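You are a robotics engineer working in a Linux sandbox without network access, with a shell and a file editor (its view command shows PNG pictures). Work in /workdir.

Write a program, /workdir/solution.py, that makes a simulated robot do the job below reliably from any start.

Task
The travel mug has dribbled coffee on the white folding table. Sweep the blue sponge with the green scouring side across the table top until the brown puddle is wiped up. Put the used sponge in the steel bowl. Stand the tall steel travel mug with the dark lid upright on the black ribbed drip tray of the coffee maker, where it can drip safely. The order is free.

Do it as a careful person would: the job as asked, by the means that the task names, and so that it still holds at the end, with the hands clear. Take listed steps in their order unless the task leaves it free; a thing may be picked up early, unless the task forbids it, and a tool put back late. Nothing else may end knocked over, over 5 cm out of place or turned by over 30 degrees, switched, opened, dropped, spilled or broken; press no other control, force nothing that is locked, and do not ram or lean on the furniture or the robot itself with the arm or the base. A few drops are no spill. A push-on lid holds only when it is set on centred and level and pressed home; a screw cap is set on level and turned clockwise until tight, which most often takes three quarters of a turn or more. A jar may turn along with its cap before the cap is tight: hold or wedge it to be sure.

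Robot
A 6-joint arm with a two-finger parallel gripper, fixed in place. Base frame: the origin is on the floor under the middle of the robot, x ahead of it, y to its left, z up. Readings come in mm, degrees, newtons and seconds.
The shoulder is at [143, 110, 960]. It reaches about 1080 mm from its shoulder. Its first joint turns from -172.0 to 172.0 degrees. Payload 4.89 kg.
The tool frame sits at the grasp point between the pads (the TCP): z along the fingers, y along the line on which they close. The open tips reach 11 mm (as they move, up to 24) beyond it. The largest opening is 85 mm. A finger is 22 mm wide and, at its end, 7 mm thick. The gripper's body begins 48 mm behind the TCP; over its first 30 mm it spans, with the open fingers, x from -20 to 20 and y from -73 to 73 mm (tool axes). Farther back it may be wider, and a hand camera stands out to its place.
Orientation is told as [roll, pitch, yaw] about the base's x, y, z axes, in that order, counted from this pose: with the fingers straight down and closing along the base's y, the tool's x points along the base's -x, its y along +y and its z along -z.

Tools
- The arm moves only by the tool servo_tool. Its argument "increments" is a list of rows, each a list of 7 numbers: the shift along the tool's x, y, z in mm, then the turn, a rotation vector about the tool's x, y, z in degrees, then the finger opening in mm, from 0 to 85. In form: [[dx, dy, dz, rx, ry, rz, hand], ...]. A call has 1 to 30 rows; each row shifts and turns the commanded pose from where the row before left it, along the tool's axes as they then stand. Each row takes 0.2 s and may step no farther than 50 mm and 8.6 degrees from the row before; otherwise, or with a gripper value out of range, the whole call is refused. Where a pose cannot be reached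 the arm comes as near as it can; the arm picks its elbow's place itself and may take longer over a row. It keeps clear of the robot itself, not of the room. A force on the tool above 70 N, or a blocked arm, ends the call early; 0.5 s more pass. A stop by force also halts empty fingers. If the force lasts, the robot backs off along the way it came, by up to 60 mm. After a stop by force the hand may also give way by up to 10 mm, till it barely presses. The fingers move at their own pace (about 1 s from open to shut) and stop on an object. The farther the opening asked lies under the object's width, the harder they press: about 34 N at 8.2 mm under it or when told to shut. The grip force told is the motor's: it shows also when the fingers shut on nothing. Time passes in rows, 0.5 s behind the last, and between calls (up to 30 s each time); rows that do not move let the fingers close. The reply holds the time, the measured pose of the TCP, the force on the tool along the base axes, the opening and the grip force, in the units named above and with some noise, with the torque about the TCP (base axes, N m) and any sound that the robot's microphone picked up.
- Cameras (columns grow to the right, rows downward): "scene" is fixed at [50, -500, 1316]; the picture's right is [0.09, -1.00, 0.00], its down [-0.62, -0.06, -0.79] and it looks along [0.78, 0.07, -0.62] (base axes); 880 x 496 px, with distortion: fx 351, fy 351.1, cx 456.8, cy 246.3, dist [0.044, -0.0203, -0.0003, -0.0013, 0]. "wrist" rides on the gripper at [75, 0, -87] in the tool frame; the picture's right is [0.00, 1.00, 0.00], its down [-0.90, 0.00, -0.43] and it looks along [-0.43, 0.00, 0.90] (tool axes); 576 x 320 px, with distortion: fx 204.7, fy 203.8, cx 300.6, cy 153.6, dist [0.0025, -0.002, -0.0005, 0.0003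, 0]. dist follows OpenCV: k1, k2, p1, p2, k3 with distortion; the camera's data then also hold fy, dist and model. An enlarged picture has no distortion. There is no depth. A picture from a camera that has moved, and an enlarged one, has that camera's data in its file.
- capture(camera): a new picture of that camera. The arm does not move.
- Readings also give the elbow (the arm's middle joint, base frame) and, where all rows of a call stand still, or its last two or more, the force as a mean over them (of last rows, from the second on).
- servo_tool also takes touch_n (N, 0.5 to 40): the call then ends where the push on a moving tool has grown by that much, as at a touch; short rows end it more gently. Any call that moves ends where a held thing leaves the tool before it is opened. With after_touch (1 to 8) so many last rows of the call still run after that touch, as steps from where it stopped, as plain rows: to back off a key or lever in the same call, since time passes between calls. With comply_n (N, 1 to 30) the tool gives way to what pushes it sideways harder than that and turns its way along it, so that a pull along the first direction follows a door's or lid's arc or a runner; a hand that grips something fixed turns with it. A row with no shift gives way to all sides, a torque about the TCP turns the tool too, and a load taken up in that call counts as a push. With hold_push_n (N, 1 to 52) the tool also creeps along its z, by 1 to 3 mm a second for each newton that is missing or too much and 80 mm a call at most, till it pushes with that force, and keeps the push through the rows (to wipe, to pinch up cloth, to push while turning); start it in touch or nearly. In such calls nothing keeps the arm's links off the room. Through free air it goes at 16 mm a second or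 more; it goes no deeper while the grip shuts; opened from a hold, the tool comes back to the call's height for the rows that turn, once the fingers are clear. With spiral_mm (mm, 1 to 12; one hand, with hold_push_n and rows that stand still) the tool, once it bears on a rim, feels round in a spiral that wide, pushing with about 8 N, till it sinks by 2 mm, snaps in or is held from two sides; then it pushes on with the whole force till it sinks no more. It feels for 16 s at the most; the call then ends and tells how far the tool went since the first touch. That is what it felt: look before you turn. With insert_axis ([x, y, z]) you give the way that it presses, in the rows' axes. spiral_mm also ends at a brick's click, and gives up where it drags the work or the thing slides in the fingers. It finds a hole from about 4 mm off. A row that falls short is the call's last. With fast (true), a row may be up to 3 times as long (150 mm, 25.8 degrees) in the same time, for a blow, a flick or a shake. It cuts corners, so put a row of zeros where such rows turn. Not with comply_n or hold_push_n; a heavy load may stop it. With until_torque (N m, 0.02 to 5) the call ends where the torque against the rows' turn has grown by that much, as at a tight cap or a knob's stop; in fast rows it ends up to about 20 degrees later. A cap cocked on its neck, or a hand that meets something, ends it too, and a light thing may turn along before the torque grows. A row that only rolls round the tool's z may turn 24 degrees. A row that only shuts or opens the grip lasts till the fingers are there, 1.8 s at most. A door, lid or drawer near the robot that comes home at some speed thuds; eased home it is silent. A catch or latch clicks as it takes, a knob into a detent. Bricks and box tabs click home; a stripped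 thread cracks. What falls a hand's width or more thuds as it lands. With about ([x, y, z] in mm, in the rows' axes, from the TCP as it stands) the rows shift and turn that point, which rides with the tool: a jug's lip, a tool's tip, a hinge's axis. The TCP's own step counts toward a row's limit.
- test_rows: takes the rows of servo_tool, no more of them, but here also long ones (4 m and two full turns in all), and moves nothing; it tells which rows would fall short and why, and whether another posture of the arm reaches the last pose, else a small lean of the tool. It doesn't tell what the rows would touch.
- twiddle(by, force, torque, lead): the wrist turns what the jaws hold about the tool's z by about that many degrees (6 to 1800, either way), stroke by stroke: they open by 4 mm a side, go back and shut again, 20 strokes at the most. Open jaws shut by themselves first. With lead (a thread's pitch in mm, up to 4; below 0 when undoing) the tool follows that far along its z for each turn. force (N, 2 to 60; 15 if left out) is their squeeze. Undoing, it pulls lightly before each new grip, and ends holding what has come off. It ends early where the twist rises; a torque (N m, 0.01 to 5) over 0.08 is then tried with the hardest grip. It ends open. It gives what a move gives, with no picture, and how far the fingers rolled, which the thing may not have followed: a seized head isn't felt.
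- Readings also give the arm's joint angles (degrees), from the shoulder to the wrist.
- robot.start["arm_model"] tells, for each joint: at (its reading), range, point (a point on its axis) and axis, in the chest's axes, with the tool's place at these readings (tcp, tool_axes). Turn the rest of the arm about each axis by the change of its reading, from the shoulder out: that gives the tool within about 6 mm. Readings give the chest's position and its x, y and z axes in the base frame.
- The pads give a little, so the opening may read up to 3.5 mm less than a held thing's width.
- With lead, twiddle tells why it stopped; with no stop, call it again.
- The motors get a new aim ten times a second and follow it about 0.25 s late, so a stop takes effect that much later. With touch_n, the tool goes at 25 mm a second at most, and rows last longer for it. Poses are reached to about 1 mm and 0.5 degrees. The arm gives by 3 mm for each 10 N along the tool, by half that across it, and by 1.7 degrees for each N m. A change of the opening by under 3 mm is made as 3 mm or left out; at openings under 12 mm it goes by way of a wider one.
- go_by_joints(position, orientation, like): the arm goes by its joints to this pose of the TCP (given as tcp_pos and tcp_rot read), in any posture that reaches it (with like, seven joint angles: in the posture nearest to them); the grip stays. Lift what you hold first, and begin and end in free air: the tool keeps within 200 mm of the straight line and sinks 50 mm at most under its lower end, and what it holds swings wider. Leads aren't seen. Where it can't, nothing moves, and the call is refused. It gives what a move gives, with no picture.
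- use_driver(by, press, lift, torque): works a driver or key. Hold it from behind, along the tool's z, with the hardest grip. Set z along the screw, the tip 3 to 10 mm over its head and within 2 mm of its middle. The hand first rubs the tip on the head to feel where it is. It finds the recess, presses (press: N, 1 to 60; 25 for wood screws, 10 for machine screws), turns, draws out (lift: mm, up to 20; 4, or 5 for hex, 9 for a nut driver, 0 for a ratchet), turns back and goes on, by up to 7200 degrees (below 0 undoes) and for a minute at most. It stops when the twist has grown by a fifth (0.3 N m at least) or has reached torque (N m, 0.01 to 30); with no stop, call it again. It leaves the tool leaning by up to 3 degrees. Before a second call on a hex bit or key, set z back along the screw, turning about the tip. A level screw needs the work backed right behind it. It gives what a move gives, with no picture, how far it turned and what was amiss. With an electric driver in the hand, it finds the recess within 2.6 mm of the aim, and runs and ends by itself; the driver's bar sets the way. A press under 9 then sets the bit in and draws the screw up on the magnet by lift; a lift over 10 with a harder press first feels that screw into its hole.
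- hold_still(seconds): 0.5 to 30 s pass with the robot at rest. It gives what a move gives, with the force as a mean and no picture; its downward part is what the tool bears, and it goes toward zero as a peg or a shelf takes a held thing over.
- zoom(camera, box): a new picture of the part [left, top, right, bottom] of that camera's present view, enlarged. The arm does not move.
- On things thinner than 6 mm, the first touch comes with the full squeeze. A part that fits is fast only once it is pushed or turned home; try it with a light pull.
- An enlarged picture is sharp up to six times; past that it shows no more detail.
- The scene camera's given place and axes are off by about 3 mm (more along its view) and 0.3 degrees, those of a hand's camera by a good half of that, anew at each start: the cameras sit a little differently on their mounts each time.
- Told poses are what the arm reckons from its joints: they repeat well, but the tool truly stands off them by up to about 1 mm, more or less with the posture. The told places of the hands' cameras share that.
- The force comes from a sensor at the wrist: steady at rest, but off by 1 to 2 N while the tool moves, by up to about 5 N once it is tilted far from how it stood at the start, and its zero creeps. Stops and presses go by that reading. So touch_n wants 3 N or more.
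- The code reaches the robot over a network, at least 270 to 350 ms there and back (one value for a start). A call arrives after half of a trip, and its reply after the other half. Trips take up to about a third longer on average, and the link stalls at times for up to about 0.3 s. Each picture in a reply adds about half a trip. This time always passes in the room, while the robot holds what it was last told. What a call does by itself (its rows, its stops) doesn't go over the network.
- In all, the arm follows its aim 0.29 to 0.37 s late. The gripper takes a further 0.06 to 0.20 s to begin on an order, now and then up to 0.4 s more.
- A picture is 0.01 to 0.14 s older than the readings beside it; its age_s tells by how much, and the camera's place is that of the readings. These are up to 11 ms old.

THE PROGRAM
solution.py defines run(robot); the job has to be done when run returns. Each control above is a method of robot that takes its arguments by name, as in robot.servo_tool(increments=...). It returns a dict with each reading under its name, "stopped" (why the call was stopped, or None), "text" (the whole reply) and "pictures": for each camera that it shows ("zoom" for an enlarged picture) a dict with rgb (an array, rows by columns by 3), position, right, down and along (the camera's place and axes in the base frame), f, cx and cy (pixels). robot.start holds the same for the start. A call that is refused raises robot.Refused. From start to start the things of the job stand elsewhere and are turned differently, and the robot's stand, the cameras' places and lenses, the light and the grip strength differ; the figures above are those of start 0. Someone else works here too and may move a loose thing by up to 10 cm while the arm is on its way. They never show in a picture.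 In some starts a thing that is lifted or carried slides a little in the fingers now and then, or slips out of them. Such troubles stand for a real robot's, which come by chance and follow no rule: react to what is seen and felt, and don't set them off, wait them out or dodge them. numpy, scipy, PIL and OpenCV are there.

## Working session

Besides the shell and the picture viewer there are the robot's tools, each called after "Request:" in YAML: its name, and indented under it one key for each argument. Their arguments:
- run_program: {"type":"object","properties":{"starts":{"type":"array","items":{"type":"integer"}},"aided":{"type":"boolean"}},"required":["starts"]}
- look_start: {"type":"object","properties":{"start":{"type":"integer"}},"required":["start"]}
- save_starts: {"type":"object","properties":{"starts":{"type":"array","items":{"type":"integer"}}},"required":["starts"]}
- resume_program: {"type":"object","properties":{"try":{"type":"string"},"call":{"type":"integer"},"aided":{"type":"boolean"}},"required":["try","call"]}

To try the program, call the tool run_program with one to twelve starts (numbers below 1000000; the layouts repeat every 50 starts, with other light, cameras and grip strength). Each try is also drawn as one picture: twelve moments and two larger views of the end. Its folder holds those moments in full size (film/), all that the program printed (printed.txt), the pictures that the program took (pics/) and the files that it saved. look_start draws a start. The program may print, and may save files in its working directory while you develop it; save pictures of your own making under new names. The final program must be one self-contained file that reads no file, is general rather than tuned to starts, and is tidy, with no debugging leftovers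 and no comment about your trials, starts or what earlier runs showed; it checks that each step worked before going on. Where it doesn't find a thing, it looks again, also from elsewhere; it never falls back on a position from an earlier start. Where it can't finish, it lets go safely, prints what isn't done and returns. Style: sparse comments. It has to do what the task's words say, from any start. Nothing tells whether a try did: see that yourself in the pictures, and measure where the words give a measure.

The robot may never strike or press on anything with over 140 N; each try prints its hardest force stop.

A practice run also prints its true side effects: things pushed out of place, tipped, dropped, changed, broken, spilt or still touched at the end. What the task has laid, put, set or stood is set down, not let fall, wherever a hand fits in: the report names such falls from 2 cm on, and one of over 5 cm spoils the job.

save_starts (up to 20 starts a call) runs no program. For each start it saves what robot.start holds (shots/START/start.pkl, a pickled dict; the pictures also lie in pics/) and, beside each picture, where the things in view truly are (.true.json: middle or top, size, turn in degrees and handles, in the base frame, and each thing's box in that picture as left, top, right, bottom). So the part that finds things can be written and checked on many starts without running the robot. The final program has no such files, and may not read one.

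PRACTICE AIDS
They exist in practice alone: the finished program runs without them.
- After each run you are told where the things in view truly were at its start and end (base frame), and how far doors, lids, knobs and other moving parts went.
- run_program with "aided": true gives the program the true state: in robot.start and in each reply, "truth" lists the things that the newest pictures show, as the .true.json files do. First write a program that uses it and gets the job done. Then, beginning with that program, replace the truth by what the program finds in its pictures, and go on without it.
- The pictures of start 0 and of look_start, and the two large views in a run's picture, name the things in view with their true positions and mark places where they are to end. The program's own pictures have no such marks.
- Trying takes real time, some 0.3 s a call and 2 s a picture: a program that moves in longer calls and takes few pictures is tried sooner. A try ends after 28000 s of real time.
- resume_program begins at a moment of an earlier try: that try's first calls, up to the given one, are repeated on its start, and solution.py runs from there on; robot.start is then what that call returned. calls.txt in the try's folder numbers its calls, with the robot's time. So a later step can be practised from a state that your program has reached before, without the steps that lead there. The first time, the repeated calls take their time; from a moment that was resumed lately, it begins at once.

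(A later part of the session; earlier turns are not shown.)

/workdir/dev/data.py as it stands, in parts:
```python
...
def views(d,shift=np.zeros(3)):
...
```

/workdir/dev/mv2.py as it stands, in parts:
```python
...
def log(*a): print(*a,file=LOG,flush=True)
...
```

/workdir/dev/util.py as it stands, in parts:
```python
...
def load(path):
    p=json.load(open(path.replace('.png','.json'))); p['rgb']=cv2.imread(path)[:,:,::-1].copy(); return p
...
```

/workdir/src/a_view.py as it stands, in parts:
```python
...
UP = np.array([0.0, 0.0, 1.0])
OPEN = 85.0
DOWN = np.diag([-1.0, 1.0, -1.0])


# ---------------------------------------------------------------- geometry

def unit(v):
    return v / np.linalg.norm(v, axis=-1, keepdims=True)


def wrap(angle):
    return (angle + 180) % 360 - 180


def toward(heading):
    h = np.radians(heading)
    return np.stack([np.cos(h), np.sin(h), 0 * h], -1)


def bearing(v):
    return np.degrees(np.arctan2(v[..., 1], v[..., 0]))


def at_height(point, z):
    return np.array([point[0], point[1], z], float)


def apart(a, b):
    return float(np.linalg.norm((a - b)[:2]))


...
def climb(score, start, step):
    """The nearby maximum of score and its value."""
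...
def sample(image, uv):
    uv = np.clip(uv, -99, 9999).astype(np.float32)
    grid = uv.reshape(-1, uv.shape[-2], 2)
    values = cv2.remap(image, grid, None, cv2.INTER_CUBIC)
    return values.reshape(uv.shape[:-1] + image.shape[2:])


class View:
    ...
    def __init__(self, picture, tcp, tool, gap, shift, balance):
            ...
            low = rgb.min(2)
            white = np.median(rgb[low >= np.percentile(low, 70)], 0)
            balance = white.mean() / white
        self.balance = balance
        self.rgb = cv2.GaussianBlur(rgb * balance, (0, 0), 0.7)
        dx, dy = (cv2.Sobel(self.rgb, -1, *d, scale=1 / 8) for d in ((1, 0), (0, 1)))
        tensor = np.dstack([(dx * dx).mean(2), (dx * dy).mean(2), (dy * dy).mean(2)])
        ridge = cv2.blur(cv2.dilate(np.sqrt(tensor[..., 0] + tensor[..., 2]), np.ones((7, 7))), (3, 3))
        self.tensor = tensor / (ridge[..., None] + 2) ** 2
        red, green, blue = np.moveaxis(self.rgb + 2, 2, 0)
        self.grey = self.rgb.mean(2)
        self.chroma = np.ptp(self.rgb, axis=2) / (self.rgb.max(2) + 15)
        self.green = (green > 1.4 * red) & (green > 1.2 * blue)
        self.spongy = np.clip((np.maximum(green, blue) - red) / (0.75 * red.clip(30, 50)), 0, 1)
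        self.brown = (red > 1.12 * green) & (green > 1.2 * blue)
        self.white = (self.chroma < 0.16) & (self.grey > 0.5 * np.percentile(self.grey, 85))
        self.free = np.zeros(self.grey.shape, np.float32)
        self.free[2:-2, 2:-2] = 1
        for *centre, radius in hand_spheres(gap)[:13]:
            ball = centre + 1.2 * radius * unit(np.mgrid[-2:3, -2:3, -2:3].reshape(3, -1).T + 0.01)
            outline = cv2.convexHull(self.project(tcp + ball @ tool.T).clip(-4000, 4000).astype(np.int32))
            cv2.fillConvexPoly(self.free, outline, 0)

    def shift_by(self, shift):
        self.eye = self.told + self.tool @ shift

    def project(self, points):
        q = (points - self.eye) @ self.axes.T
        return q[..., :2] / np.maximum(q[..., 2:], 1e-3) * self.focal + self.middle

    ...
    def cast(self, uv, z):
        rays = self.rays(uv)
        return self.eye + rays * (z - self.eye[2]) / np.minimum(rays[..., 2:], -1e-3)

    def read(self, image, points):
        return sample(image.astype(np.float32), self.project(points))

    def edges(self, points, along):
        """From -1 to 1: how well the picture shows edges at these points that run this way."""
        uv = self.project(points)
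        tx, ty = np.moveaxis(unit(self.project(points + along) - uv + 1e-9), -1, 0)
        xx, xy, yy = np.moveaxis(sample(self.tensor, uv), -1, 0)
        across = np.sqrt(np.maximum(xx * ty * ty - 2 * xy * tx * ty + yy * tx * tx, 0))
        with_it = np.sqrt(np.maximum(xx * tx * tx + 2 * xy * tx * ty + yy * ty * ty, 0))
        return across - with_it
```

```bash
cd /workdir; python - <<'E'
s=open('src/a_view.py').read()
s=s.replace("""DOWN = np.diag([-1.0, 1.0, -1.0])
""","""DOWN = np.diag([-1.0, 1.0, -1.0])

# Shapes of the things, in mm.
SPONGE_POSES = ((90, 60, 32), (90, 32, 60), (60, 32, 90))
BOWL_RADIUS, BOWL_HEIGHT = 83, 81
MUG_HEIGHT, LID_BASE, LID_RADIUS = 162, 131, 38
MUG_SIDE = ((41.5, 50), (41.5, 70), (39, 88), (37, 103), (35, 118))
TRAY_HEIGHT, RIB_PITCH, RIB_LENGTH, RIBS = 100, 10.1, 116, 10
""")
s=s.replace("""        self.tensor = tensor / (ridge[..., None] + 2) ** 2
""","""        self.sharp = tensor / (ridge[..., None] + 2) ** 2
        self.wide = cv2.GaussianBlur(self.sharp, (0, 0), 2)
""")
s=s.replace("def edges(self, points, along):","def edges(self, points, along, wide=False):").replace("sample(self.tensor, uv)","sample(self.wide if wide else self.sharp, uv)")
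s=s.replace("""            cv2.fillConvexPoly(self.free, outline, 0)
""","""            cv2.fillConvexPoly(self.free, outline, 0)
        self.clear = self.free * (1 - cv2.dilate(np.uint8(self.green), np.ones((9, 9))))
""")
s=s.replace("sample(image.astype(np.float32), self","sample(np.asarray(image, np.float32), self")
open('src/a_view.py','w').write(s)
E
cat > src/b_find.py <<'E'


# ---------------------------------------------------------------- finding things

def camera_shift(views):
    """How far the camera sits off its told place, judged by the open fingertips."""
    lines = [((11, 44, 11), (11, 48, 11)), ((8, 42.6, 11), (-4, 42.6, 11)), ((11, 49.4, 9), (11, 49.4, 1)),
             ((-10.2, 42.6, 2), (-10.2, 42.6, -22)), ((11, 46.5, -25.8), (11, 48.5, -25.8))]
    ends = np.array(lines + [[(x, -y, z) for x, y, z in line] for line in lines])
    points = np.linspace(ends[:, 0], ends[:, 1], 6)
    along = unit(ends[:, 1] - ends[:, 0])

    def score(shift):
        seen = [v.edges(v.tcp + (points - shift) @ v.tool.T, along @ v.tool.T).mean() for v in views]
        return np.mean(seen) - 0.001 * shift @ shift

    grid = 1.3 * np.mgrid[-3:4, -3:4, -3:4].reshape(3, -1).T
    shift, fit = climb(score, max(grid, key=score), [0.5] * 3)
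    return shift if fit > 0.25 else np.zeros(3)


def blobs(view, mask, least):
    """Each patch of the mask as (pixels, share of white around it)."""
    count, labels, stats, _ = cv2.connectedComponentsWithStats(np.uint8(mask & (view.free > 0)))
    for i in range(1, count):
        if stats[i, cv2.CC_STAT_AREA] >= least:
            patch = np.uint8(labels == i)
            ring = cv2.dilate(patch, np.ones((15, 15))) > cv2.dilate(patch, np.ones((9, 9)))
            ring &= view.free > 0
            if ring.any():
                yield np.argwhere(patch)[:, ::-1].astype(float), view.white[ring].mean()


def find_puddle(views):
    """Points of the puddle, at the table's height, which two views of it give."""
    seen = []
    for view in views:
        size = view.grey.shape[::-1]
        found = [p for p, white in blobs(view, view.brown, 40)
                 if white > 0.7 and (p.min(0) > 2).all() and (size - p.max(0) > 3).all()]
        seen += [(view, p) for p in found]
    best, best_score = None, 0
    for i, (a, patch_a) in enumerate(seen):
        for b, patch_b in seen[:i]:
            if np.linalg.norm(a.eye - b.eye) < 100:
                continue
            heights = np.arange(450.0, min(a.eye[2], b.eye[2]) - 100)
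            gaps = [apart(footprint(a, patch_a, z)[0], footprint(b, patch_b, z)[0]) for z in (heights[0], heights[-1])]
            ends = [footprint(a, patch_a, z)[0] - footprint(b, patch_b, z)[0] for z in (0.0, 500.0)]
            z = 500 * ends[0] @ (ends[0] - ends[1]) / np.sum((ends[0] - ends[1]) ** 2)
            (at_a, area_a), (at_b, area_b) = footprint(a, patch_a, z), footprint(b, patch_b, z)
            score = min(area_a, area_b) * np.linalg.norm(a.eye - b.eye)
            if 450 < z < 950 and apart(at_a, at_b) < 8 and 0.7 < area_a / area_b < 1.4 and score > best_score:
                best, best_score = np.vstack([a.cast(patch_a, z), b.cast(patch_b, z)]), score
    return best


def footprint(view, pixels, z):
    """Middle and area of what these pixels cover at height z."""
    points = view.cast(pixels, z)
    areas = ((points - view.eye) @ view.axes[2]) ** 3 / (view.eye[2] - z) / view.focal.prod()
    return areas @ points / areas.sum(), areas.sum()


def box_points(x, y, heading, base, size):
    """Corners of the sponge, whose edges are rounded."""
    signs = np.mgrid[-1:2:2, -1:2:2, -1:2:2].reshape(3, -1).T
    corners = [signs * (np.array(size) / 2 - cut * (np.array(size) == side))
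               for side, cut in ((90, 5), (60, 5))]
    axes = np.array([toward(heading), toward(heading + 90), UP])
    return np.vstack(corners) @ axes + [x, y, base + size[2] / 2]


def find_sponge(view, table):
    """The sponge on the table as (middle of its underside, heading of its length, size), or None."""
    best, best_fit = None, 0.7
    for pixels, white in blobs(view, view.spongy > 0.8, 80):
        (x, y), sides, turn = cv2.minAreaRect(view.cast(pixels, table + 25)[:, :2].astype(np.float32))
        if white < 0.15 or min(sides) < 25 or max(sides) > 200 or np.hypot(x, y) > 1150:
            continue
        patch = np.zeros(view.grey.shape, np.uint8)
        patch[tuple(pixels[:, ::-1].astype(int).T)] = 1
        share = view.spongy * cv2.dilate(patch, np.ones((7, 7))) * view.free
        gain = np.cumsum((2 * share - 1) * view.free, 1, dtype=np.float32) / share.sum()

        def overlap(pose, size):
            hull = cv2.convexHull(view.project(box_points(*pose, table, size)).astype(np.float32))[:, 0]
            edge = np.linspace(hull, np.roll(hull, -1, 0), 17)
            middles = (edge[1:] + edge[:-1]) / 2
            middles[..., 0] = np.clip(middles[..., 0] - 0.5, 1, gain.shape[1] - 3)
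            return float((sample(gain, middles) * np.diff(edge[..., 1], axis=0)).sum())

        turn += 90 * (sides[1] > sides[0])
        for size, doubt in zip(SPONGE_POSES, (0, 0.04, 0.04)):
            for heading in (turn, turn + 90):
                pose, fit = climb(lambda p: overlap(p, size), (x, y, heading), (8, 8, 15))
                if fit - doubt > best_fit:
                    best, best_fit = (at_height(pose, table), pose[2], size), fit - doubt
    return best and (*best, best_fit)


def bowl_outline(view, feet):
    angles = np.arange(0, 360, 9.0)
    rim = feet + BOWL_RADIUS * toward(angles) + BOWL_HEIGHT * UP
    inside = feet + 0.85 * BOWL_RADIUS * toward(angles[::4]) + BOWL_HEIGHT * UP
    coloured = np.clip(4 * view.read(view.chroma * view.clear, inside) - 1, 0, 1).mean(-1)
    return rim, toward(angles + 90), coloured


def mug_outline(view, feet):
    to_eye = view.eye - feet
    front = bearing(to_eye)
    flank = np.degrees(np.arccos(np.clip(LID_RADIUS / np.linalg.norm(to_eye[..., :2], axis=-1), 0, 1)))
    points, along = [], []
    for z, angles in ((MUG_HEIGHT, np.arange(0, 360, 18.0)), (LID_BASE, np.arange(-60, 61, 15.0))):
        points.append(feet + LID_RADIUS * toward(front + angles) + z * UP)
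        along.append(toward(front + angles + 90))
    radius, z = np.array(MUG_SIDE + tuple((LID_RADIUS, z) for z in (137, 146, 155))).T[..., None]
    for side in (front - flank, front + flank):
        points.append(feet + radius * toward(side) + z * UP)
        along.append(0 * points[-1] + UP)
    band = feet + LID_RADIUS * toward(front + np.array([-35, 0, 35])) + (LID_BASE + 14) * UP
    light = np.clip(view.read(view.grey, band) / 50 - 1.7, 0, 1).mean(-1)
    return np.concatenate(points, -2), np.concatenate(along, -2), light


def outline_fit(views, outline, feet, wide=False):
    """How well the views show the outline of a thing that stands at each of these feet."""
    total, seen = 0, 0.3
    for view in views:
        points, along, misfit = outline(view, np.reshape(feet, (-1, 1, 3)))
        clear = view.read(view.clear, points).clip(0, 1)
        total += ((view.edges(points, along, wide) - 0.5 * misfit[:, None]) * clear).mean(-1)
        seen += clear.mean(-1)
    return total / seen


def find_standing(views, outline, around, span):
    """Foot and fit of the best match for the outline within span of around."""
    steps = np.arange(-span, span + 1, 6.0)
    grid = around + np.dstack([*np.meshgrid(steps, steps), np.zeros((len(steps),) * 2)])
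    fits = np.array([outline_fit(views, outline, row, True) for row in grid], np.float32)
    peaks = np.argwhere(fits == cv2.dilate(fits, np.ones((5, 5))))
    results = []
    for i, j in sorted(peaks, key=lambda p: -fits[tuple(p)])[:4]:
        foot = grid[i, j]
        for wide in (True, False):
            foot, fit = climb(lambda f: outline_fit(views, outline, f, wide)[0] - 1e-3 * (f[2] - around[2]) ** 2 / 2,
                              foot, (3, 3, 2))
        results.append((foot, fit))
    return max(results, key=lambda r: r[1])


def rib_fit(views, centre, heading):
    """How well the views show the tray's ribs, and no more ribs beyond them."""
    rows = (np.arange(-1, RIBS + 1) - (RIBS - 1) / 2) * RIB_PITCH
    columns = np.array([-1.2, -1.06, *np.linspace(-0.94, 0.94, 9), 1.06, 1.2]) * RIB_LENGTH / 2
    ahead = toward(heading)
    points = centre + rows[:, None, None] * ahead + columns[:, None] * toward(heading + 90)
    weight = np.full(points.shape[:2], -0.5)
    weight[1:-1, 2:-2] = 1
    fits = []
    for view in views:
        rib, before, behind = (np.log(view.read(view.grey, points + k * RIB_PITCH * ahead).clip(0) + 10)
                               for k in (0, -0.5, 0.5))
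        contrast = np.minimum(rib - before, rib - behind)
        contrast = np.tanh(contrast / (np.abs(contrast[1:-1, 2:-2]).mean() + 0.02))
        contrast = np.where(weight > 0, contrast, contrast.clip(0))
        fits.append((weight * contrast * view.read(view.clear, points)).sum() / (weight > 0).sum())
    return np.mean(fits)


def refine_tray(views, centre, heading):
    ahead, side = toward(heading), toward(heading + 90)
    trials = [(*centre + a * ahead + s * side, heading + turn)
              for a in np.arange(-21, 22, 2.0) for s in (-8, 0, 8) for turn in (-6, -3, 0, 3, 6)]

    def score(x):
        return rib_fit(views, np.array(x[:3]), x[3]) - 2e-4 * (x[2] - centre[2]) ** 2

    best, fit = climb(score, max(trials, key=score), (2, 2, 2, 1))
    return best[:3], best[3], fit


def find_tray(view, table):
    """Middle of the ribs, heading into the machine, and fit."""
    z = table + TRAY_HEIGHT
    steps = np.arange(-400, 400, 2.0)
    middle = view.cast(np.array(view.grey.shape[::-1]) / 2, z)
    grid = middle + np.dstack([*np.meshgrid(steps, steps), np.zeros((len(steps),) * 2)])
    grey = view.read(view.grey, grid).clip(0)
    level = np.log(grey + 10)
    usable = cv2.erode(view.read(view.clear, grid), np.ones((7, 7))) * (cv2.blur(grey, (9, 9)) < 130)
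    ripple = np.tanh(8 * (level - cv2.GaussianBlur(level, (0, 0), 2))) * usable
    best = (-1, None, None)
    for heading in range(0, 180, 10):
        phase = 2 * np.pi / RIB_PITCH * grid @ toward(heading)
        power = np.hypot(*(cv2.blur(ripple * wave(phase), (15, 15)) for wave in (np.cos, np.sin)))
        power = cv2.GaussianBlur(power, (0, 0), 14)
        if power.max() > best[0]:
            best = (power.max(), grid.reshape(-1, 3)[power.argmax()], heading)
    _, centre, heading = best
    return refine_tray([view], centre, heading + 180 * (toward(heading) @ centre < 0))
E
cat > /tmp/u.py <<'E'
exec(open('/workdir/dev/data.py').read())
for s in range(7,17):
    D=views(f'runs/008_start{s}'); S=[D['s1'],D['s2']]; t0=time.time(); tm=[]
    def lap(): 
        global t0; tm.append(round(time.time()-t0,1)); t0=time.time()
    sh=camera_shift(S); lap()
    for v in D.values(): v.shift_by(sh)
    T=D['s2'].T; P=find_puddle(S); z=P[0,2]; lap()
    print('==',s,'shift',sh,'table',round(z,1))
    for tg in('s1','s2','sponge'):
        r=find_sponge(D[tg],z)
        if r:
            c=np.array(T['sponge']['corners']); e=max(c[1]-c[0],c[2]-c[1],key=lambda e:np.hypot(*e[:2]))
            print('  sp',tg,(r[0]-T['sponge']['centre'])[:2],round(wrap(2*(r[1]-bearing(e)))/2,1),r[2][2],round(r[3],2),end='')
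    print(); lap()
    mid=P.mean(0)
    for name,key,ol,tags in(('bowl','steel bowl',bowl_outline,('bowl','bowl2','inbowl')),('mug','travel mug',mug_outline,('tray','mugtop','mug10','mug0','done'))):
        tru=lambda v:at_height(v.T[key]['centre'],v.T[key]['foot_top_z'][0])
        f,fit=find_standing(S,ol,mid,600); lap()
        print('  ',name,f-tru(S[1]),round(fit,2),end='|')
        for tg in tags:
            f,fit=find_standing([D[tg]],ol,at_height(tru(D[tg])+[30,-20,0],z if tg!='done' else z+100),120); print(tg,f-tru(D[tg]),round(fit,2),end='|')
        print(); lap()
    c,h,fit=find_tray(D['s2z'],z); lap(); tt=T['coffee maker drip tray']['top']
    print('   tray',c-tt,round(wrap(h),1),round(fit,2),end='|')
    c,h,fit=refine_tray([D['tray']],at_height(c,z+100),h); print(c-tt,round(wrap(h),1),round(fit,2),tm)
E
python /tmp/u.py
```

```text
== 7 shift [-1.6  1.9  0.6] table 722.0
  sp s1 [ 514.1 -314.3] 69.6 32 0.84  sp s2 [-0.2  1.6] -0.5 32 0.91  sp sponge [0.6 0.5] -0.4 32 0.94
   bowl [-3.4  1.4  1.6] 0.58|bowl [ 0.7 -5.3  2.1] 0.33|bowl2 [-2.  -0.9  0.5] 0.49|inbowl [ 0.2 -4.2  0.1] 0.46|
   mug [ 0.8 -1.7  0. ] 0.36|tray [-2.2 -1.7 -0.1] 0.49|mugtop [-1.4 -1.9 -1.2] 0.5|mug10 [-1.9 -1.8  0. ] 0.53|mug0 [-1.2 -1.7 -0.1] 0.5|done [-0.9 -2.2  0.6] 0.26|
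   tray [ 2.9 -2.  -0.2] -45.9 0.63|[-1.  -1.4  1.4] -44.9 0.68 [0.1, 0.0, 0.5, 1.7, 1.4, 2.0, 1.9, 0.6]
== 8 shift [-1.2  1.1 -3.1] table 721.0
  sp s1 [ 531.5 -220.1] -47.3 32 0.77  sp s2 [-0.7  2.1] 0.1 32 0.9  sp sponge [0.7 1.6] 0.8 32 0.93
   bowl [-4.7  2.4  1.5] 0.49|bowl [ 1.1 -1.7  2.5] 0.29|bowl2 [-1.1  1.7  1.2] 0.49|inbowl [ 1.3 -1.3  0.9] 0.46|
   mug [-1.3  0.3 -0. ] 0.47|tray [-0.2  1.7  0.3] 0.48|mugtop [-0.5  1.3 -0.6] 0.49|mug10 [-0.2  1.2  0.2] 0.53|mug0 [-0.2  1.1  0.1] 0.5|done [ 0.9  0.3 -0.3] 0.3|
   tray [-0.5 -0.3  1.1] -44.7 0.69|[ 1.1 -0.8  0.2] -45.3 0.72 [0.1, 0.0, 0.7, 1.7, 1.3, 1.9, 2.0, 0.5]Traceback (most recent call last):
  File "/tmp/u.py", line 8, in <module>
    T=D['s2'].T; P=find_puddle(S); z=P[0,2]; lap()
                                     ~^^^^^
TypeError: 'NoneType' object is not subscriptable
```

```bash
cd /workdir; sed -i "s/P=find_puddle(S); z=P\[0,2\]/P=find_puddle(S); P=np.array([[700,-200,720.]]) if P is None else P; z=P[0,2]/; s/range(7,17)/range(9,17)/" /tmp/u.py; python /tmp/u.py
```

```text
== 9 shift [-1.  -2.  -1.3] table 720.0
  sp s1 [ 308.3 -426.2] 74.4 32 0.74  sp s2 [ 1.1 -5.1] 14.4 32 1.45  sp sponge [-2.5  1. ] 1.7 32 0.91
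   bowl [-0.3 -0.6 -0.8] 0.56|bowl [-0.7 -1.7  1.5] 0.28|bowl2 [-3.   1.8  0.5] 0.5|inbowl [-2.7  0.6  2.2] 0.48|
   mug [-1.8 -1.2 -0.3] 0.53|tray [-1.4  1.2 -1.8] 0.47|mugtop [-3.3  1.5 -1.8] 0.5|mug10 [-2.5  1.  -2.3] 0.53|mug0 [-1.6  0.2 -2.3] 0.5|done [-2.1 -1.  -1.7] 0.32|
   tray [ 1.7 -1.3 -0.3] -44.4 0.67|[-0.6  1.6 -1.8] -45.9 0.73 [0.1, 0.0, 0.6, 1.8, 1.2, 1.9, 1.3, 0.4]
== 10 shift [ 0.2 -0.3  2.4] table 721.4
  sp s1 [ 491.9 -256. ] -22.8 32 0.76  sp s2 [-0.7  4.3] 0.1 32 0.9  sp sponge [ 0.6 -1. ] -0.3 32 0.93
   bowl [-3.1  0.7  1.7] 0.47|bowl [1.8 1.7 2.2] 0.38|bowl2 [ 3.1 -0.3  1.4] 0.51|inbowl [ 5.2 -3.2 -0. ] 0.48|
   mug [-1.6 -0.2 -0.9] 0.47|tray [3.2 0.9 2.9] 0.44|mugtop [2.8 0.7 0.5] 0.47|mug10 [1.9 1.4 1.8] 0.51|mug0 [1.5 1.  1.7] 0.49|done [2.4 0.5 1.5] 0.26|
   tray [11.4 12.3  0. ] -44.3 0.62|[ 4.9 -1.  -0.2] -45.5 0.7 [0.1, 0.0, 0.7, 1.9, 1.0, 1.4, 1.3, 0.4]
== 11 shift [-3.   0.8  3.1] table 721.7
  sp s1 [1.3 2. ] 4.2 32 0.95  sp s2 [-2.2  1.1] -0.1 32 0.91  sp sponge [ 0.5 -0.3] -1.4 32 0.93
   bowl [-4.2  3.3  1. ] 0.58|bowl [ 0.4 -2.4  3.6] 0.3|bowl2 [-0.7 -1.4  0.7] 0.47|inbowl [ 0.2 -1.8  2.4] 0.46|
   mug [-0.   0.2 -0.8] 0.49|tray [-0.  -0.3  0.3] 0.49|mugtop [-0.3 -0.9  0.3] 0.5|mug10 [-0.7 -0.7  1. ] 0.53|mug0 [-0.2 -1.   0.5] 0.51|done [ 0.9 -2.2  0.6] 0.29|
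   tray [ 6.1 -2.9 -4.1] -43.9 0.67|[ 1.6 -1.9  0.9] -45.2 0.72 [0.1, 0.0, 0.5, 1.3, 0.9, 1.4, 1.3, 0.4]
== 12 shift [-1.5  0.3  1.7] table 721.3
  sp s1 [-0.2  4.8] 1.1 32 0.93  sp s2 [-2.7  4.8] 0.2 32 0.89  sp sponge [-0.9  1. ] 1.3 32 0.93
   bowl [-5.4  4.8  0.8] 0.53|bowl [0.9 0.5 3.6] 0.33|bowl2 [0.3 1.8 1.1] 0.47|inbowl [0.9 0.8 3.1] 0.47|
   mug [-1.7  2.  -0.1] 0.52|tray [1.4 2.8 0.6] 0.48|mugtop [0.8 2.3 0.1] 0.5|mug10 [0.6 2.2 0.5] 0.53|mug0 [1.1 1.9 0.2] 0.5|done [1.2 1.4 0.8] 0.31|
   tray [ 0.8 -0.6 -1.9] -45.5 0.73|[3.  1.3 0.1] -45.7 0.73 [0.1, 0.0, 0.4, 1.3, 0.9, 1.4, 1.4, 0.4]
== 13 shift [ 0.8 -0.6  0.3] table 720.0
  sp s1 [ 456.8 -136.5] 89.2 32 0.73  sp s2 [-2.   3.2] -0.2 32 0.91  sp sponge [-2.5  1.6] -1.0 32 0.93
   bowl [-3.1  1.4  0.9] 0.5|bowl [ 1.9 -4.1  3.1] 0.29|bowl2 [-0.5 -0.2  0.8] 0.5|inbowl [ 1.3 -3.1 -0.1] 0.47|
   mug [-1.3 -1.2 -0.1] 0.53|tray [ 1.1 -0.2  0.8] 0.47|mugtop [ 0.4 -0.9 -0.9] 0.49|mug10 [-0.2 -1.   0.1] 0.52|mug0 [-0.5 -1.1  0.1] 0.5|done [-0.2 -1.   0.3] 0.3|
   tray [ 1.8 -1.3 -1.5] -45.7 0.72|[ 1.8 -1.   0.4] -45.5 0.71 [0.1, 0.0, 0.7, 1.3, 0.9, 1.3, 1.3, 0.4]
== 14 shift [0.2 0.1 2.6] table 722.4
  sp s1 [-1.   3.4] -0.2 32 0.91  sp s2 [-3.1  1.4] -0.9 32 0.9  sp sponge [-1.1  0.7] -0.5 32 0.93
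   bowl [-4.5  2.9  2.9] 0.46|bowl [ 3.4 -1.4  2.7] 0.32|bowl2 [0.6 1.9 1. ] 0.49|inbowl [ 3.3 -0.9  1.2] 0.47|
   mug [-0.9 -0.1 -0.1] 0.45|tray [2.5 2.1 1. ] 0.46|mugtop [ 1.1  2.3 -0.2] 0.5|mug10 [0.8 2.3 0.9] 0.52|mug0 [0.9 2.  0.6] 0.5|done [ 265.5 -217.    -2.8] 0.29|
   tray [0.7 2.  1.3] -45.9 0.67|[1.5 2.1 1.9] -45.0 0.71 [0.1, 0.0, 0.6, 1.3, 1.1, 1.4, 1.8, 0.5]
== 15 shift [ 1.5 -0.1 -4.7] table 723.5
  sp s1 [-1.5  1.9] 0.6 32 0.89  sp s2 [-3.   1.3] 0.4 32 0.89  sp sponge [-0.8 -1.2] 0.7 32 0.93
   bowl [-1.2  2.   1.5] 0.55|bowl [ 1.4 -3.2  4.9] 0.38|bowl2 [ 0.3 -1.7  2.9] 0.5|inbowl [ 1.4 -2.4  5. ] 0.49|
   mug [-0.2 -0.1  1.9] 0.43|tray [-0.5 -2.4  1.7] 0.5|mugtop [-0.1 -2.4  2.3] 0.49|mug10 [-0.3 -2.1  2.7] 0.53|mug0 [-0.5 -1.8  2.3] 0.5|done [ 0.6 -2.2  2.8] 0.28|
   tray [ 2.8 -1.8  1.4] -46.1 0.69|[ 1.9 -4.1  2. ] -45.5 0.73 [0.1, 0.0, 0.5, 1.3, 1.0, 1.5, 1.5, 0.4]
== 16 shift [ 3.1  0.2 -1.8] table 720.0
  sp s1 [ 1.4 -3.3] 46.4 60 1.02  sp s2 [-1.9  3.3] -0.4 32 0.9  sp sponge [-1.7  2.9] 1.4 32 0.92
   bowl [-2.2  1.8  0.7] 0.51|bowl [ 3.4 -1.7  2. ] 0.37|bowl2 [ 3.5 -0.7  0.4] 0.46|inbowl [ 4.  -1.6  2.2] 0.48|
   mug [-2.2  0.7 -0. ] 0.53|tray [ 3.1 -1.4  2.2] 0.44|mugtop [ 2.5 -1.1  1. ] 0.47|mug10 [ 1.9 -1.   1.9] 0.5|mug0 [ 2.1 -0.9  1.4] 0.49|done [ 2.  -2.   2.9] 0.28|
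   tray [ 1.6  1.1 -1.2] -44.5 0.71|[ 4.  -3.5 -0.1] -45.5 0.73 [0.1, 0.0, 0.7, 2.0, 1.4, 2.1, 2.1, 0.6]
```

```bash
cd /workdir; cat > /tmp/v.py <<'E'
exec(open('/workdir/dev/data.py').read())
import json
U=np.array([1,1,0])/2**.5; V=np.array([1,-1,0])/2**.5
L={}
for s in range(30):
    T={}
    for f in glob.glob(f'shots/{s}/pics/*.true.json'):
        j=json.load(open(f)); j=j if isinstance(j,list) else j.get('things',j)
        for t in j: T[t['name']]=t
    L[s]=T
print(sorted({k for T in L.values() for k in T}))
for s,T in L.items():
    ref=None
    if 'coffee maker drip tray' in T: o=np.array(T['coffee maker drip tray']['top'])
    elif 'travel mug' in T: o=np.array(T['travel mug']['centre'])-330*U-45*V
    else: print(s,'?'); continue
    uv=lambda p:np.round([(np.array(p)-o)@U,(np.array(p)-o)@V])
    out=[s,np.round([o@U,o@V])]
    if 'sponge' in T:
        c=np.array(T['sponge']['corners']); e=max(c[1]-c[0],c[2]-c[1],key=lambda e:np.hypot(*e[:2]))
        out+=['sp',uv(T['sponge']['centre']),round(wrap(2*(bearing(e)+45))/2)]
    if 'steel bowl' in T: out+=['bowl',uv(T['steel bowl']['centre'])]
    print(*out)
st=pickle.load(open('shots/0/start.pkl','rb')); print(st['arm_model'])
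for k in L[0]: 
    if 'micro' in k: print(k,L[0][k])
E
python /tmp/v.py
```

```text
['coffee maker drip tray', 'coffee maker lid', 'coffee maker power key', 'coffee maker water tank', 'coffee pod', 'large cup key', 'medium cup key', 'microwave start key', 'microwave time dial', 'pod coffee maker', 'silicone trivet', 'small cup key', 'sponge', 'steel bowl', 'travel mug', 'travel mug lid']
0 [-260.  815.] sp [ 250. -211.] 46 bowl [ 694. -187.]
1 [-260.  815.] sp [ 117. -245.] 45 bowl [665.  39.]
2 [-260.  764.] sp [  71. -284.] -76 bowl [ 646. -190.]
3 [-260.  764.] sp [ 252. -274.] 76 bowl [503. 120.]
4 [-260.  764.] sp [ 257. -166.] -63 bowl [653. -57.]
5 [-209.  815.] sp [ 121. -233.] 56 bowl [663.  48.]
6 [-260.  764.] sp [ 136. -216.] 19 bowl [636. -28.]
7 [-260.  865.] sp [ 105. -284.] -54 bowl [508.  -9.]
8 [-260.  815.] sp [  37. -269.] -86 bowl [ 624. -108.]
9 [-310.  765.] sp [ 313. -283.] 10 bowl [671. -97.]
10 [-260.  815.] sp [  85. -262.] 59 bowl [606. 100.]
11 [-260.  815.] sp [ 320. -250.] -50 bowl [523.  15.]
12 [-209.  815.] sp [  64. -159.] -15 bowl [578.  47.]
13 [-260.  764.] sp [  28. -183.] 0 bowl [653.  76.]
14 [-260.  815.] sp [ 334. -219.] -1 bowl [ 623. -118.]
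15 [-260.  865.] sp [ 315. -148.] 90 bowl [640. -42.]
16 [-260.  764.] sp [ 211. -221.] -13 bowl [618. -62.]
17 [-260.  764.] sp [ 375. -303.] 6 bowl [547.  -2.]
18 [-310.  815.] sp [  52. -176.] 41 bowl [540.  36.]
19 [-260.  815.] sp [ 186. -146.] -54 bowl [610. 105.]
20 [-210.  865.] sp [ 214. -131.] 85 bowl [583.  60.]
21 [-260.  815.] sp [  22. -293.] 42 bowl [607.  78.]
22 [-260.  815.] sp [  72. -161.] 90 bowl [530. 100.]
23 [-260.  764.] sp [ 330. -269.] 23 bowl [ 703. -161.]
24 [-210.  865.] sp [ 126. -233.] 7 bowl [663.  25.]
25 [-260.  865.] sp [  99. -317.] -21 bowl [626. 119.]
26 [-210.  865.] sp [ 135. -233.] -90 bowl [582.  69.]
27 [-260.  865.] sp [  87. -172.] -39 bowl [668.  68.]
28 [-209.  815.] sp [ 105. -231.] -59 bowl [501.   8.]
29 [-210.  865.] sp [ 198. -198.] 17 bowl [574.  65.]
{'at': [-36.85, -17.23, 0.0, 114.12, 96.9, 90.04, -36.84], 'range': [[-170.0, 170.0], [-95.0, 112.0], [0.0, 0.0], [2.0, 164.0], [-66.0, 273.0], [-170.0, 170.0], [-175.0, 175.0]], 'point': [[60.0, 0.0, 0.0], [142.8, 110.4, 0.0], [142.8, 110.4, 0.0], [-36.6, 81.1, 405.9], [274.9, -152.3, 358.9], [351.0, -50.6, 358.9], [431.0, -110.7, 259.0]], 'axis': [[0.0, 0.0, 1.0], [0.5997, 0.8002, 0.0], [0.0, 0.0, 0.0], [0.5997, 0.8002, 0.0], [-0.5997, -0.8002, 0.0], [-0.8002, 0.5997, -0.0004], [-0.0001, -0.0007, -1.0]], 'slides': [False, False, False, False, False, False, False], 'tcp': [431.0, -110.8, 116.9], 'tool_axes': [[-1.0, 0.0001, 0.0001], [0.0001, 1.0, -0.0007], [-0.0001, -0.0007, -1.0]]}
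```

```bash
cd /workdir; grep -h "gap 4[0-9]" runs/008_start*/log.txt | sed -E 's/.*gap ([0-9.]+) ([0-9.]+).*/\1 \2/' | sort | uniq -c | sort -k2,2n | awk 'NR%12==1' | head -20; grep -h "gap [67][0-9]" runs/008_start*/log.txt | sed -E 's/.*gap ([0-9.]+) ([0-9.]+).*/\1/' | sort -n | uniq -c | tr '\n' ';'; tail -22 runs/008_start12/log.txt | cut -c1-220; cat runs/008_start12/printed.txt | head
```

```text
      1 42.5 5.0
      1 42.9 5.6
      2 43.2 5.1
      1 43.3 8.4
      2 43.5 4.6
      1 43.7 4.8
      1 44.1 8.1
      3 44.3 7.2
      1 44.5 7.1
      6 68.7;      6 69.9;      3 70.6;     10 70.7;     18 70.8;      8 70.9;      8 71.0;      8 71.2;      8 71.3;      5 71.4;go [ 572.8 -402.8  980. ] err [ 1.4 -0.6 -1. ] [-0.6 -0.1 -0. ] q [-52  16   0 104   5 -84  -3] F [-2.7, 1.1, -0.5] gap 85.3 0.0 t 70.5 
go [ 622.3 -452.3  960. ] err [0.3 0.1 0.3] [ 0.3  0.2 -0.1] q [-52  27   0  89  -4 -84  -3] F [-2.1, 1.8, -0.6] gap 85.3 0.0 t 71.9 
go [ 615.2 -445.2  900. ] err [0.8 0.1 0.5] [ 0.2  0.  -0.1] q [-52  30   0 108  37 -83  -1] F [-2.5, 1.4, -0.3] gap 85.3 0.1 t 73.9 
go [ 636.4 -466.4  845. ] err [-1.1  0.  -0.4] [-0.2  0.   0.4] q [-52  41   0 108  59 -84   0] F [-3.6, 2.3, -0.8] gap 85.3 0.0 t 75.8 
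go [ 693. -523.  845.] err [ 1.7 -0.4 -0.6] [-0.3  0.1 -0.1] q [-50  48   0  92  50 -85   0] F [-4.3, 2.3, -1.2] gap 85.3 0.0 t 80.5 
go [ 694.7 -523.4  844.4] err [-0.1 -0.1  0.1] [0.1 0.  0. ] q [-50  48   0  92  50 -85   0] F [-4.5, 2.2, -1.1] gap 71.3 20.5 t 82.4 
go [ 693. -523.  858.] err [-0.9  0.   0.1] [ 0.3  0.  -0. ] q [-51  46   0  93  49 -84   0] F [-3.2, 2.4, -3.2] gap 71.3 21.1 t 84.4 
    ## travel mug [ 691. -522.  820.] rel [-38.1   0.1  -1.5] 0 None
go [ 534.1 -518.9  858. ] err [0.1 0.6 0.3] [-0.2  0.   0. ] q [-66  36   0 115  61 -70   0] F [-3.0, 1.8, -3.7] gap 71.3 20.8 t 87.0 
    ## travel mug [ 533. -518.  820.] rel [-38.3   0.6  -1.1] 0 None
go [ 413.9 -497.7  858. ] err [ 0.4 -0.8  0.2] [ 0.3 -0.  -0. ] q [-82  30   0 129  70 -53   0] F [-3.0, 1.4, -3.5] gap 71.3 20.6 t 89.4 
    ## travel mug [ 413. -498.  820.] rel [-38.2   0.6  -1.3] 0 None
go [ 413.9 -497.7  953. ] err [-0.6  0.1  0.5] [-0.3 -0.1  0. ] q [-82  16   0 128  53 -54   0] F [-3.6, 2.5, -4.0] gap 71.3 20.7 t 91.4 
    ## travel mug [ 412. -497.  915.] rel [-38.5   0.5  -1.3] 0 None
go [ 343.1 -639.1  953. ] err [ 0.9 -0.1  0.1] [-0.3 -0.1  0. ] q [-92  27   0 110  46 -43   0] F [-4.1, 2.1, -3.5] gap 71.3 20.7 t 94.0 
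    ## travel mug [ 343. -639.  915.] rel [-38.1   0.6  -0.8] 0 None
go [ 420.9 -716.9  953. ] err [0.1 1.5 0.7] [ 0.3 -0.   0. ] q [-84  37   0  92  39 -50   0] F [-3.1, 1.9, -3.3] gap 71.3 20.5 t 99.3 
    ## travel mug [ 420. -715.  915.] rel [-38.7   0.4  -1. ] 0 None
go [ 420.9 -716.9  925. ] err [-0.4  0.2 13.4] [0.3 0.  0.1] q [-84  38   0  92  41 -50   0] F [-3.6, 2.3, -0.2] gap 71.3 21.1 t 102.2 stopped in row 8: the force on the tool changed by as much as was asked; the com
    ## travel mug [ 419. -716.  900.] rel [-38.4   0.6  -1.6] 0 None
go [ 420.5 -716.7  938.4] err [0.  0.  0.1] [-0.1  0.1 -0.3] q [-84  38   0  92  41 -50   0] F [-2.8, 2.4, -0.3] gap 85.3 0.1 t 104.2 
go [ 342.7 -638.9  938.5] err [ 0.6 -1.1 -0.5] [-0.  0.  0.] q [-93  29   0 110  49 -42   0] F [-4.0, 1.0, -0.7] gap 85.3 0.1 t 106.8 
```

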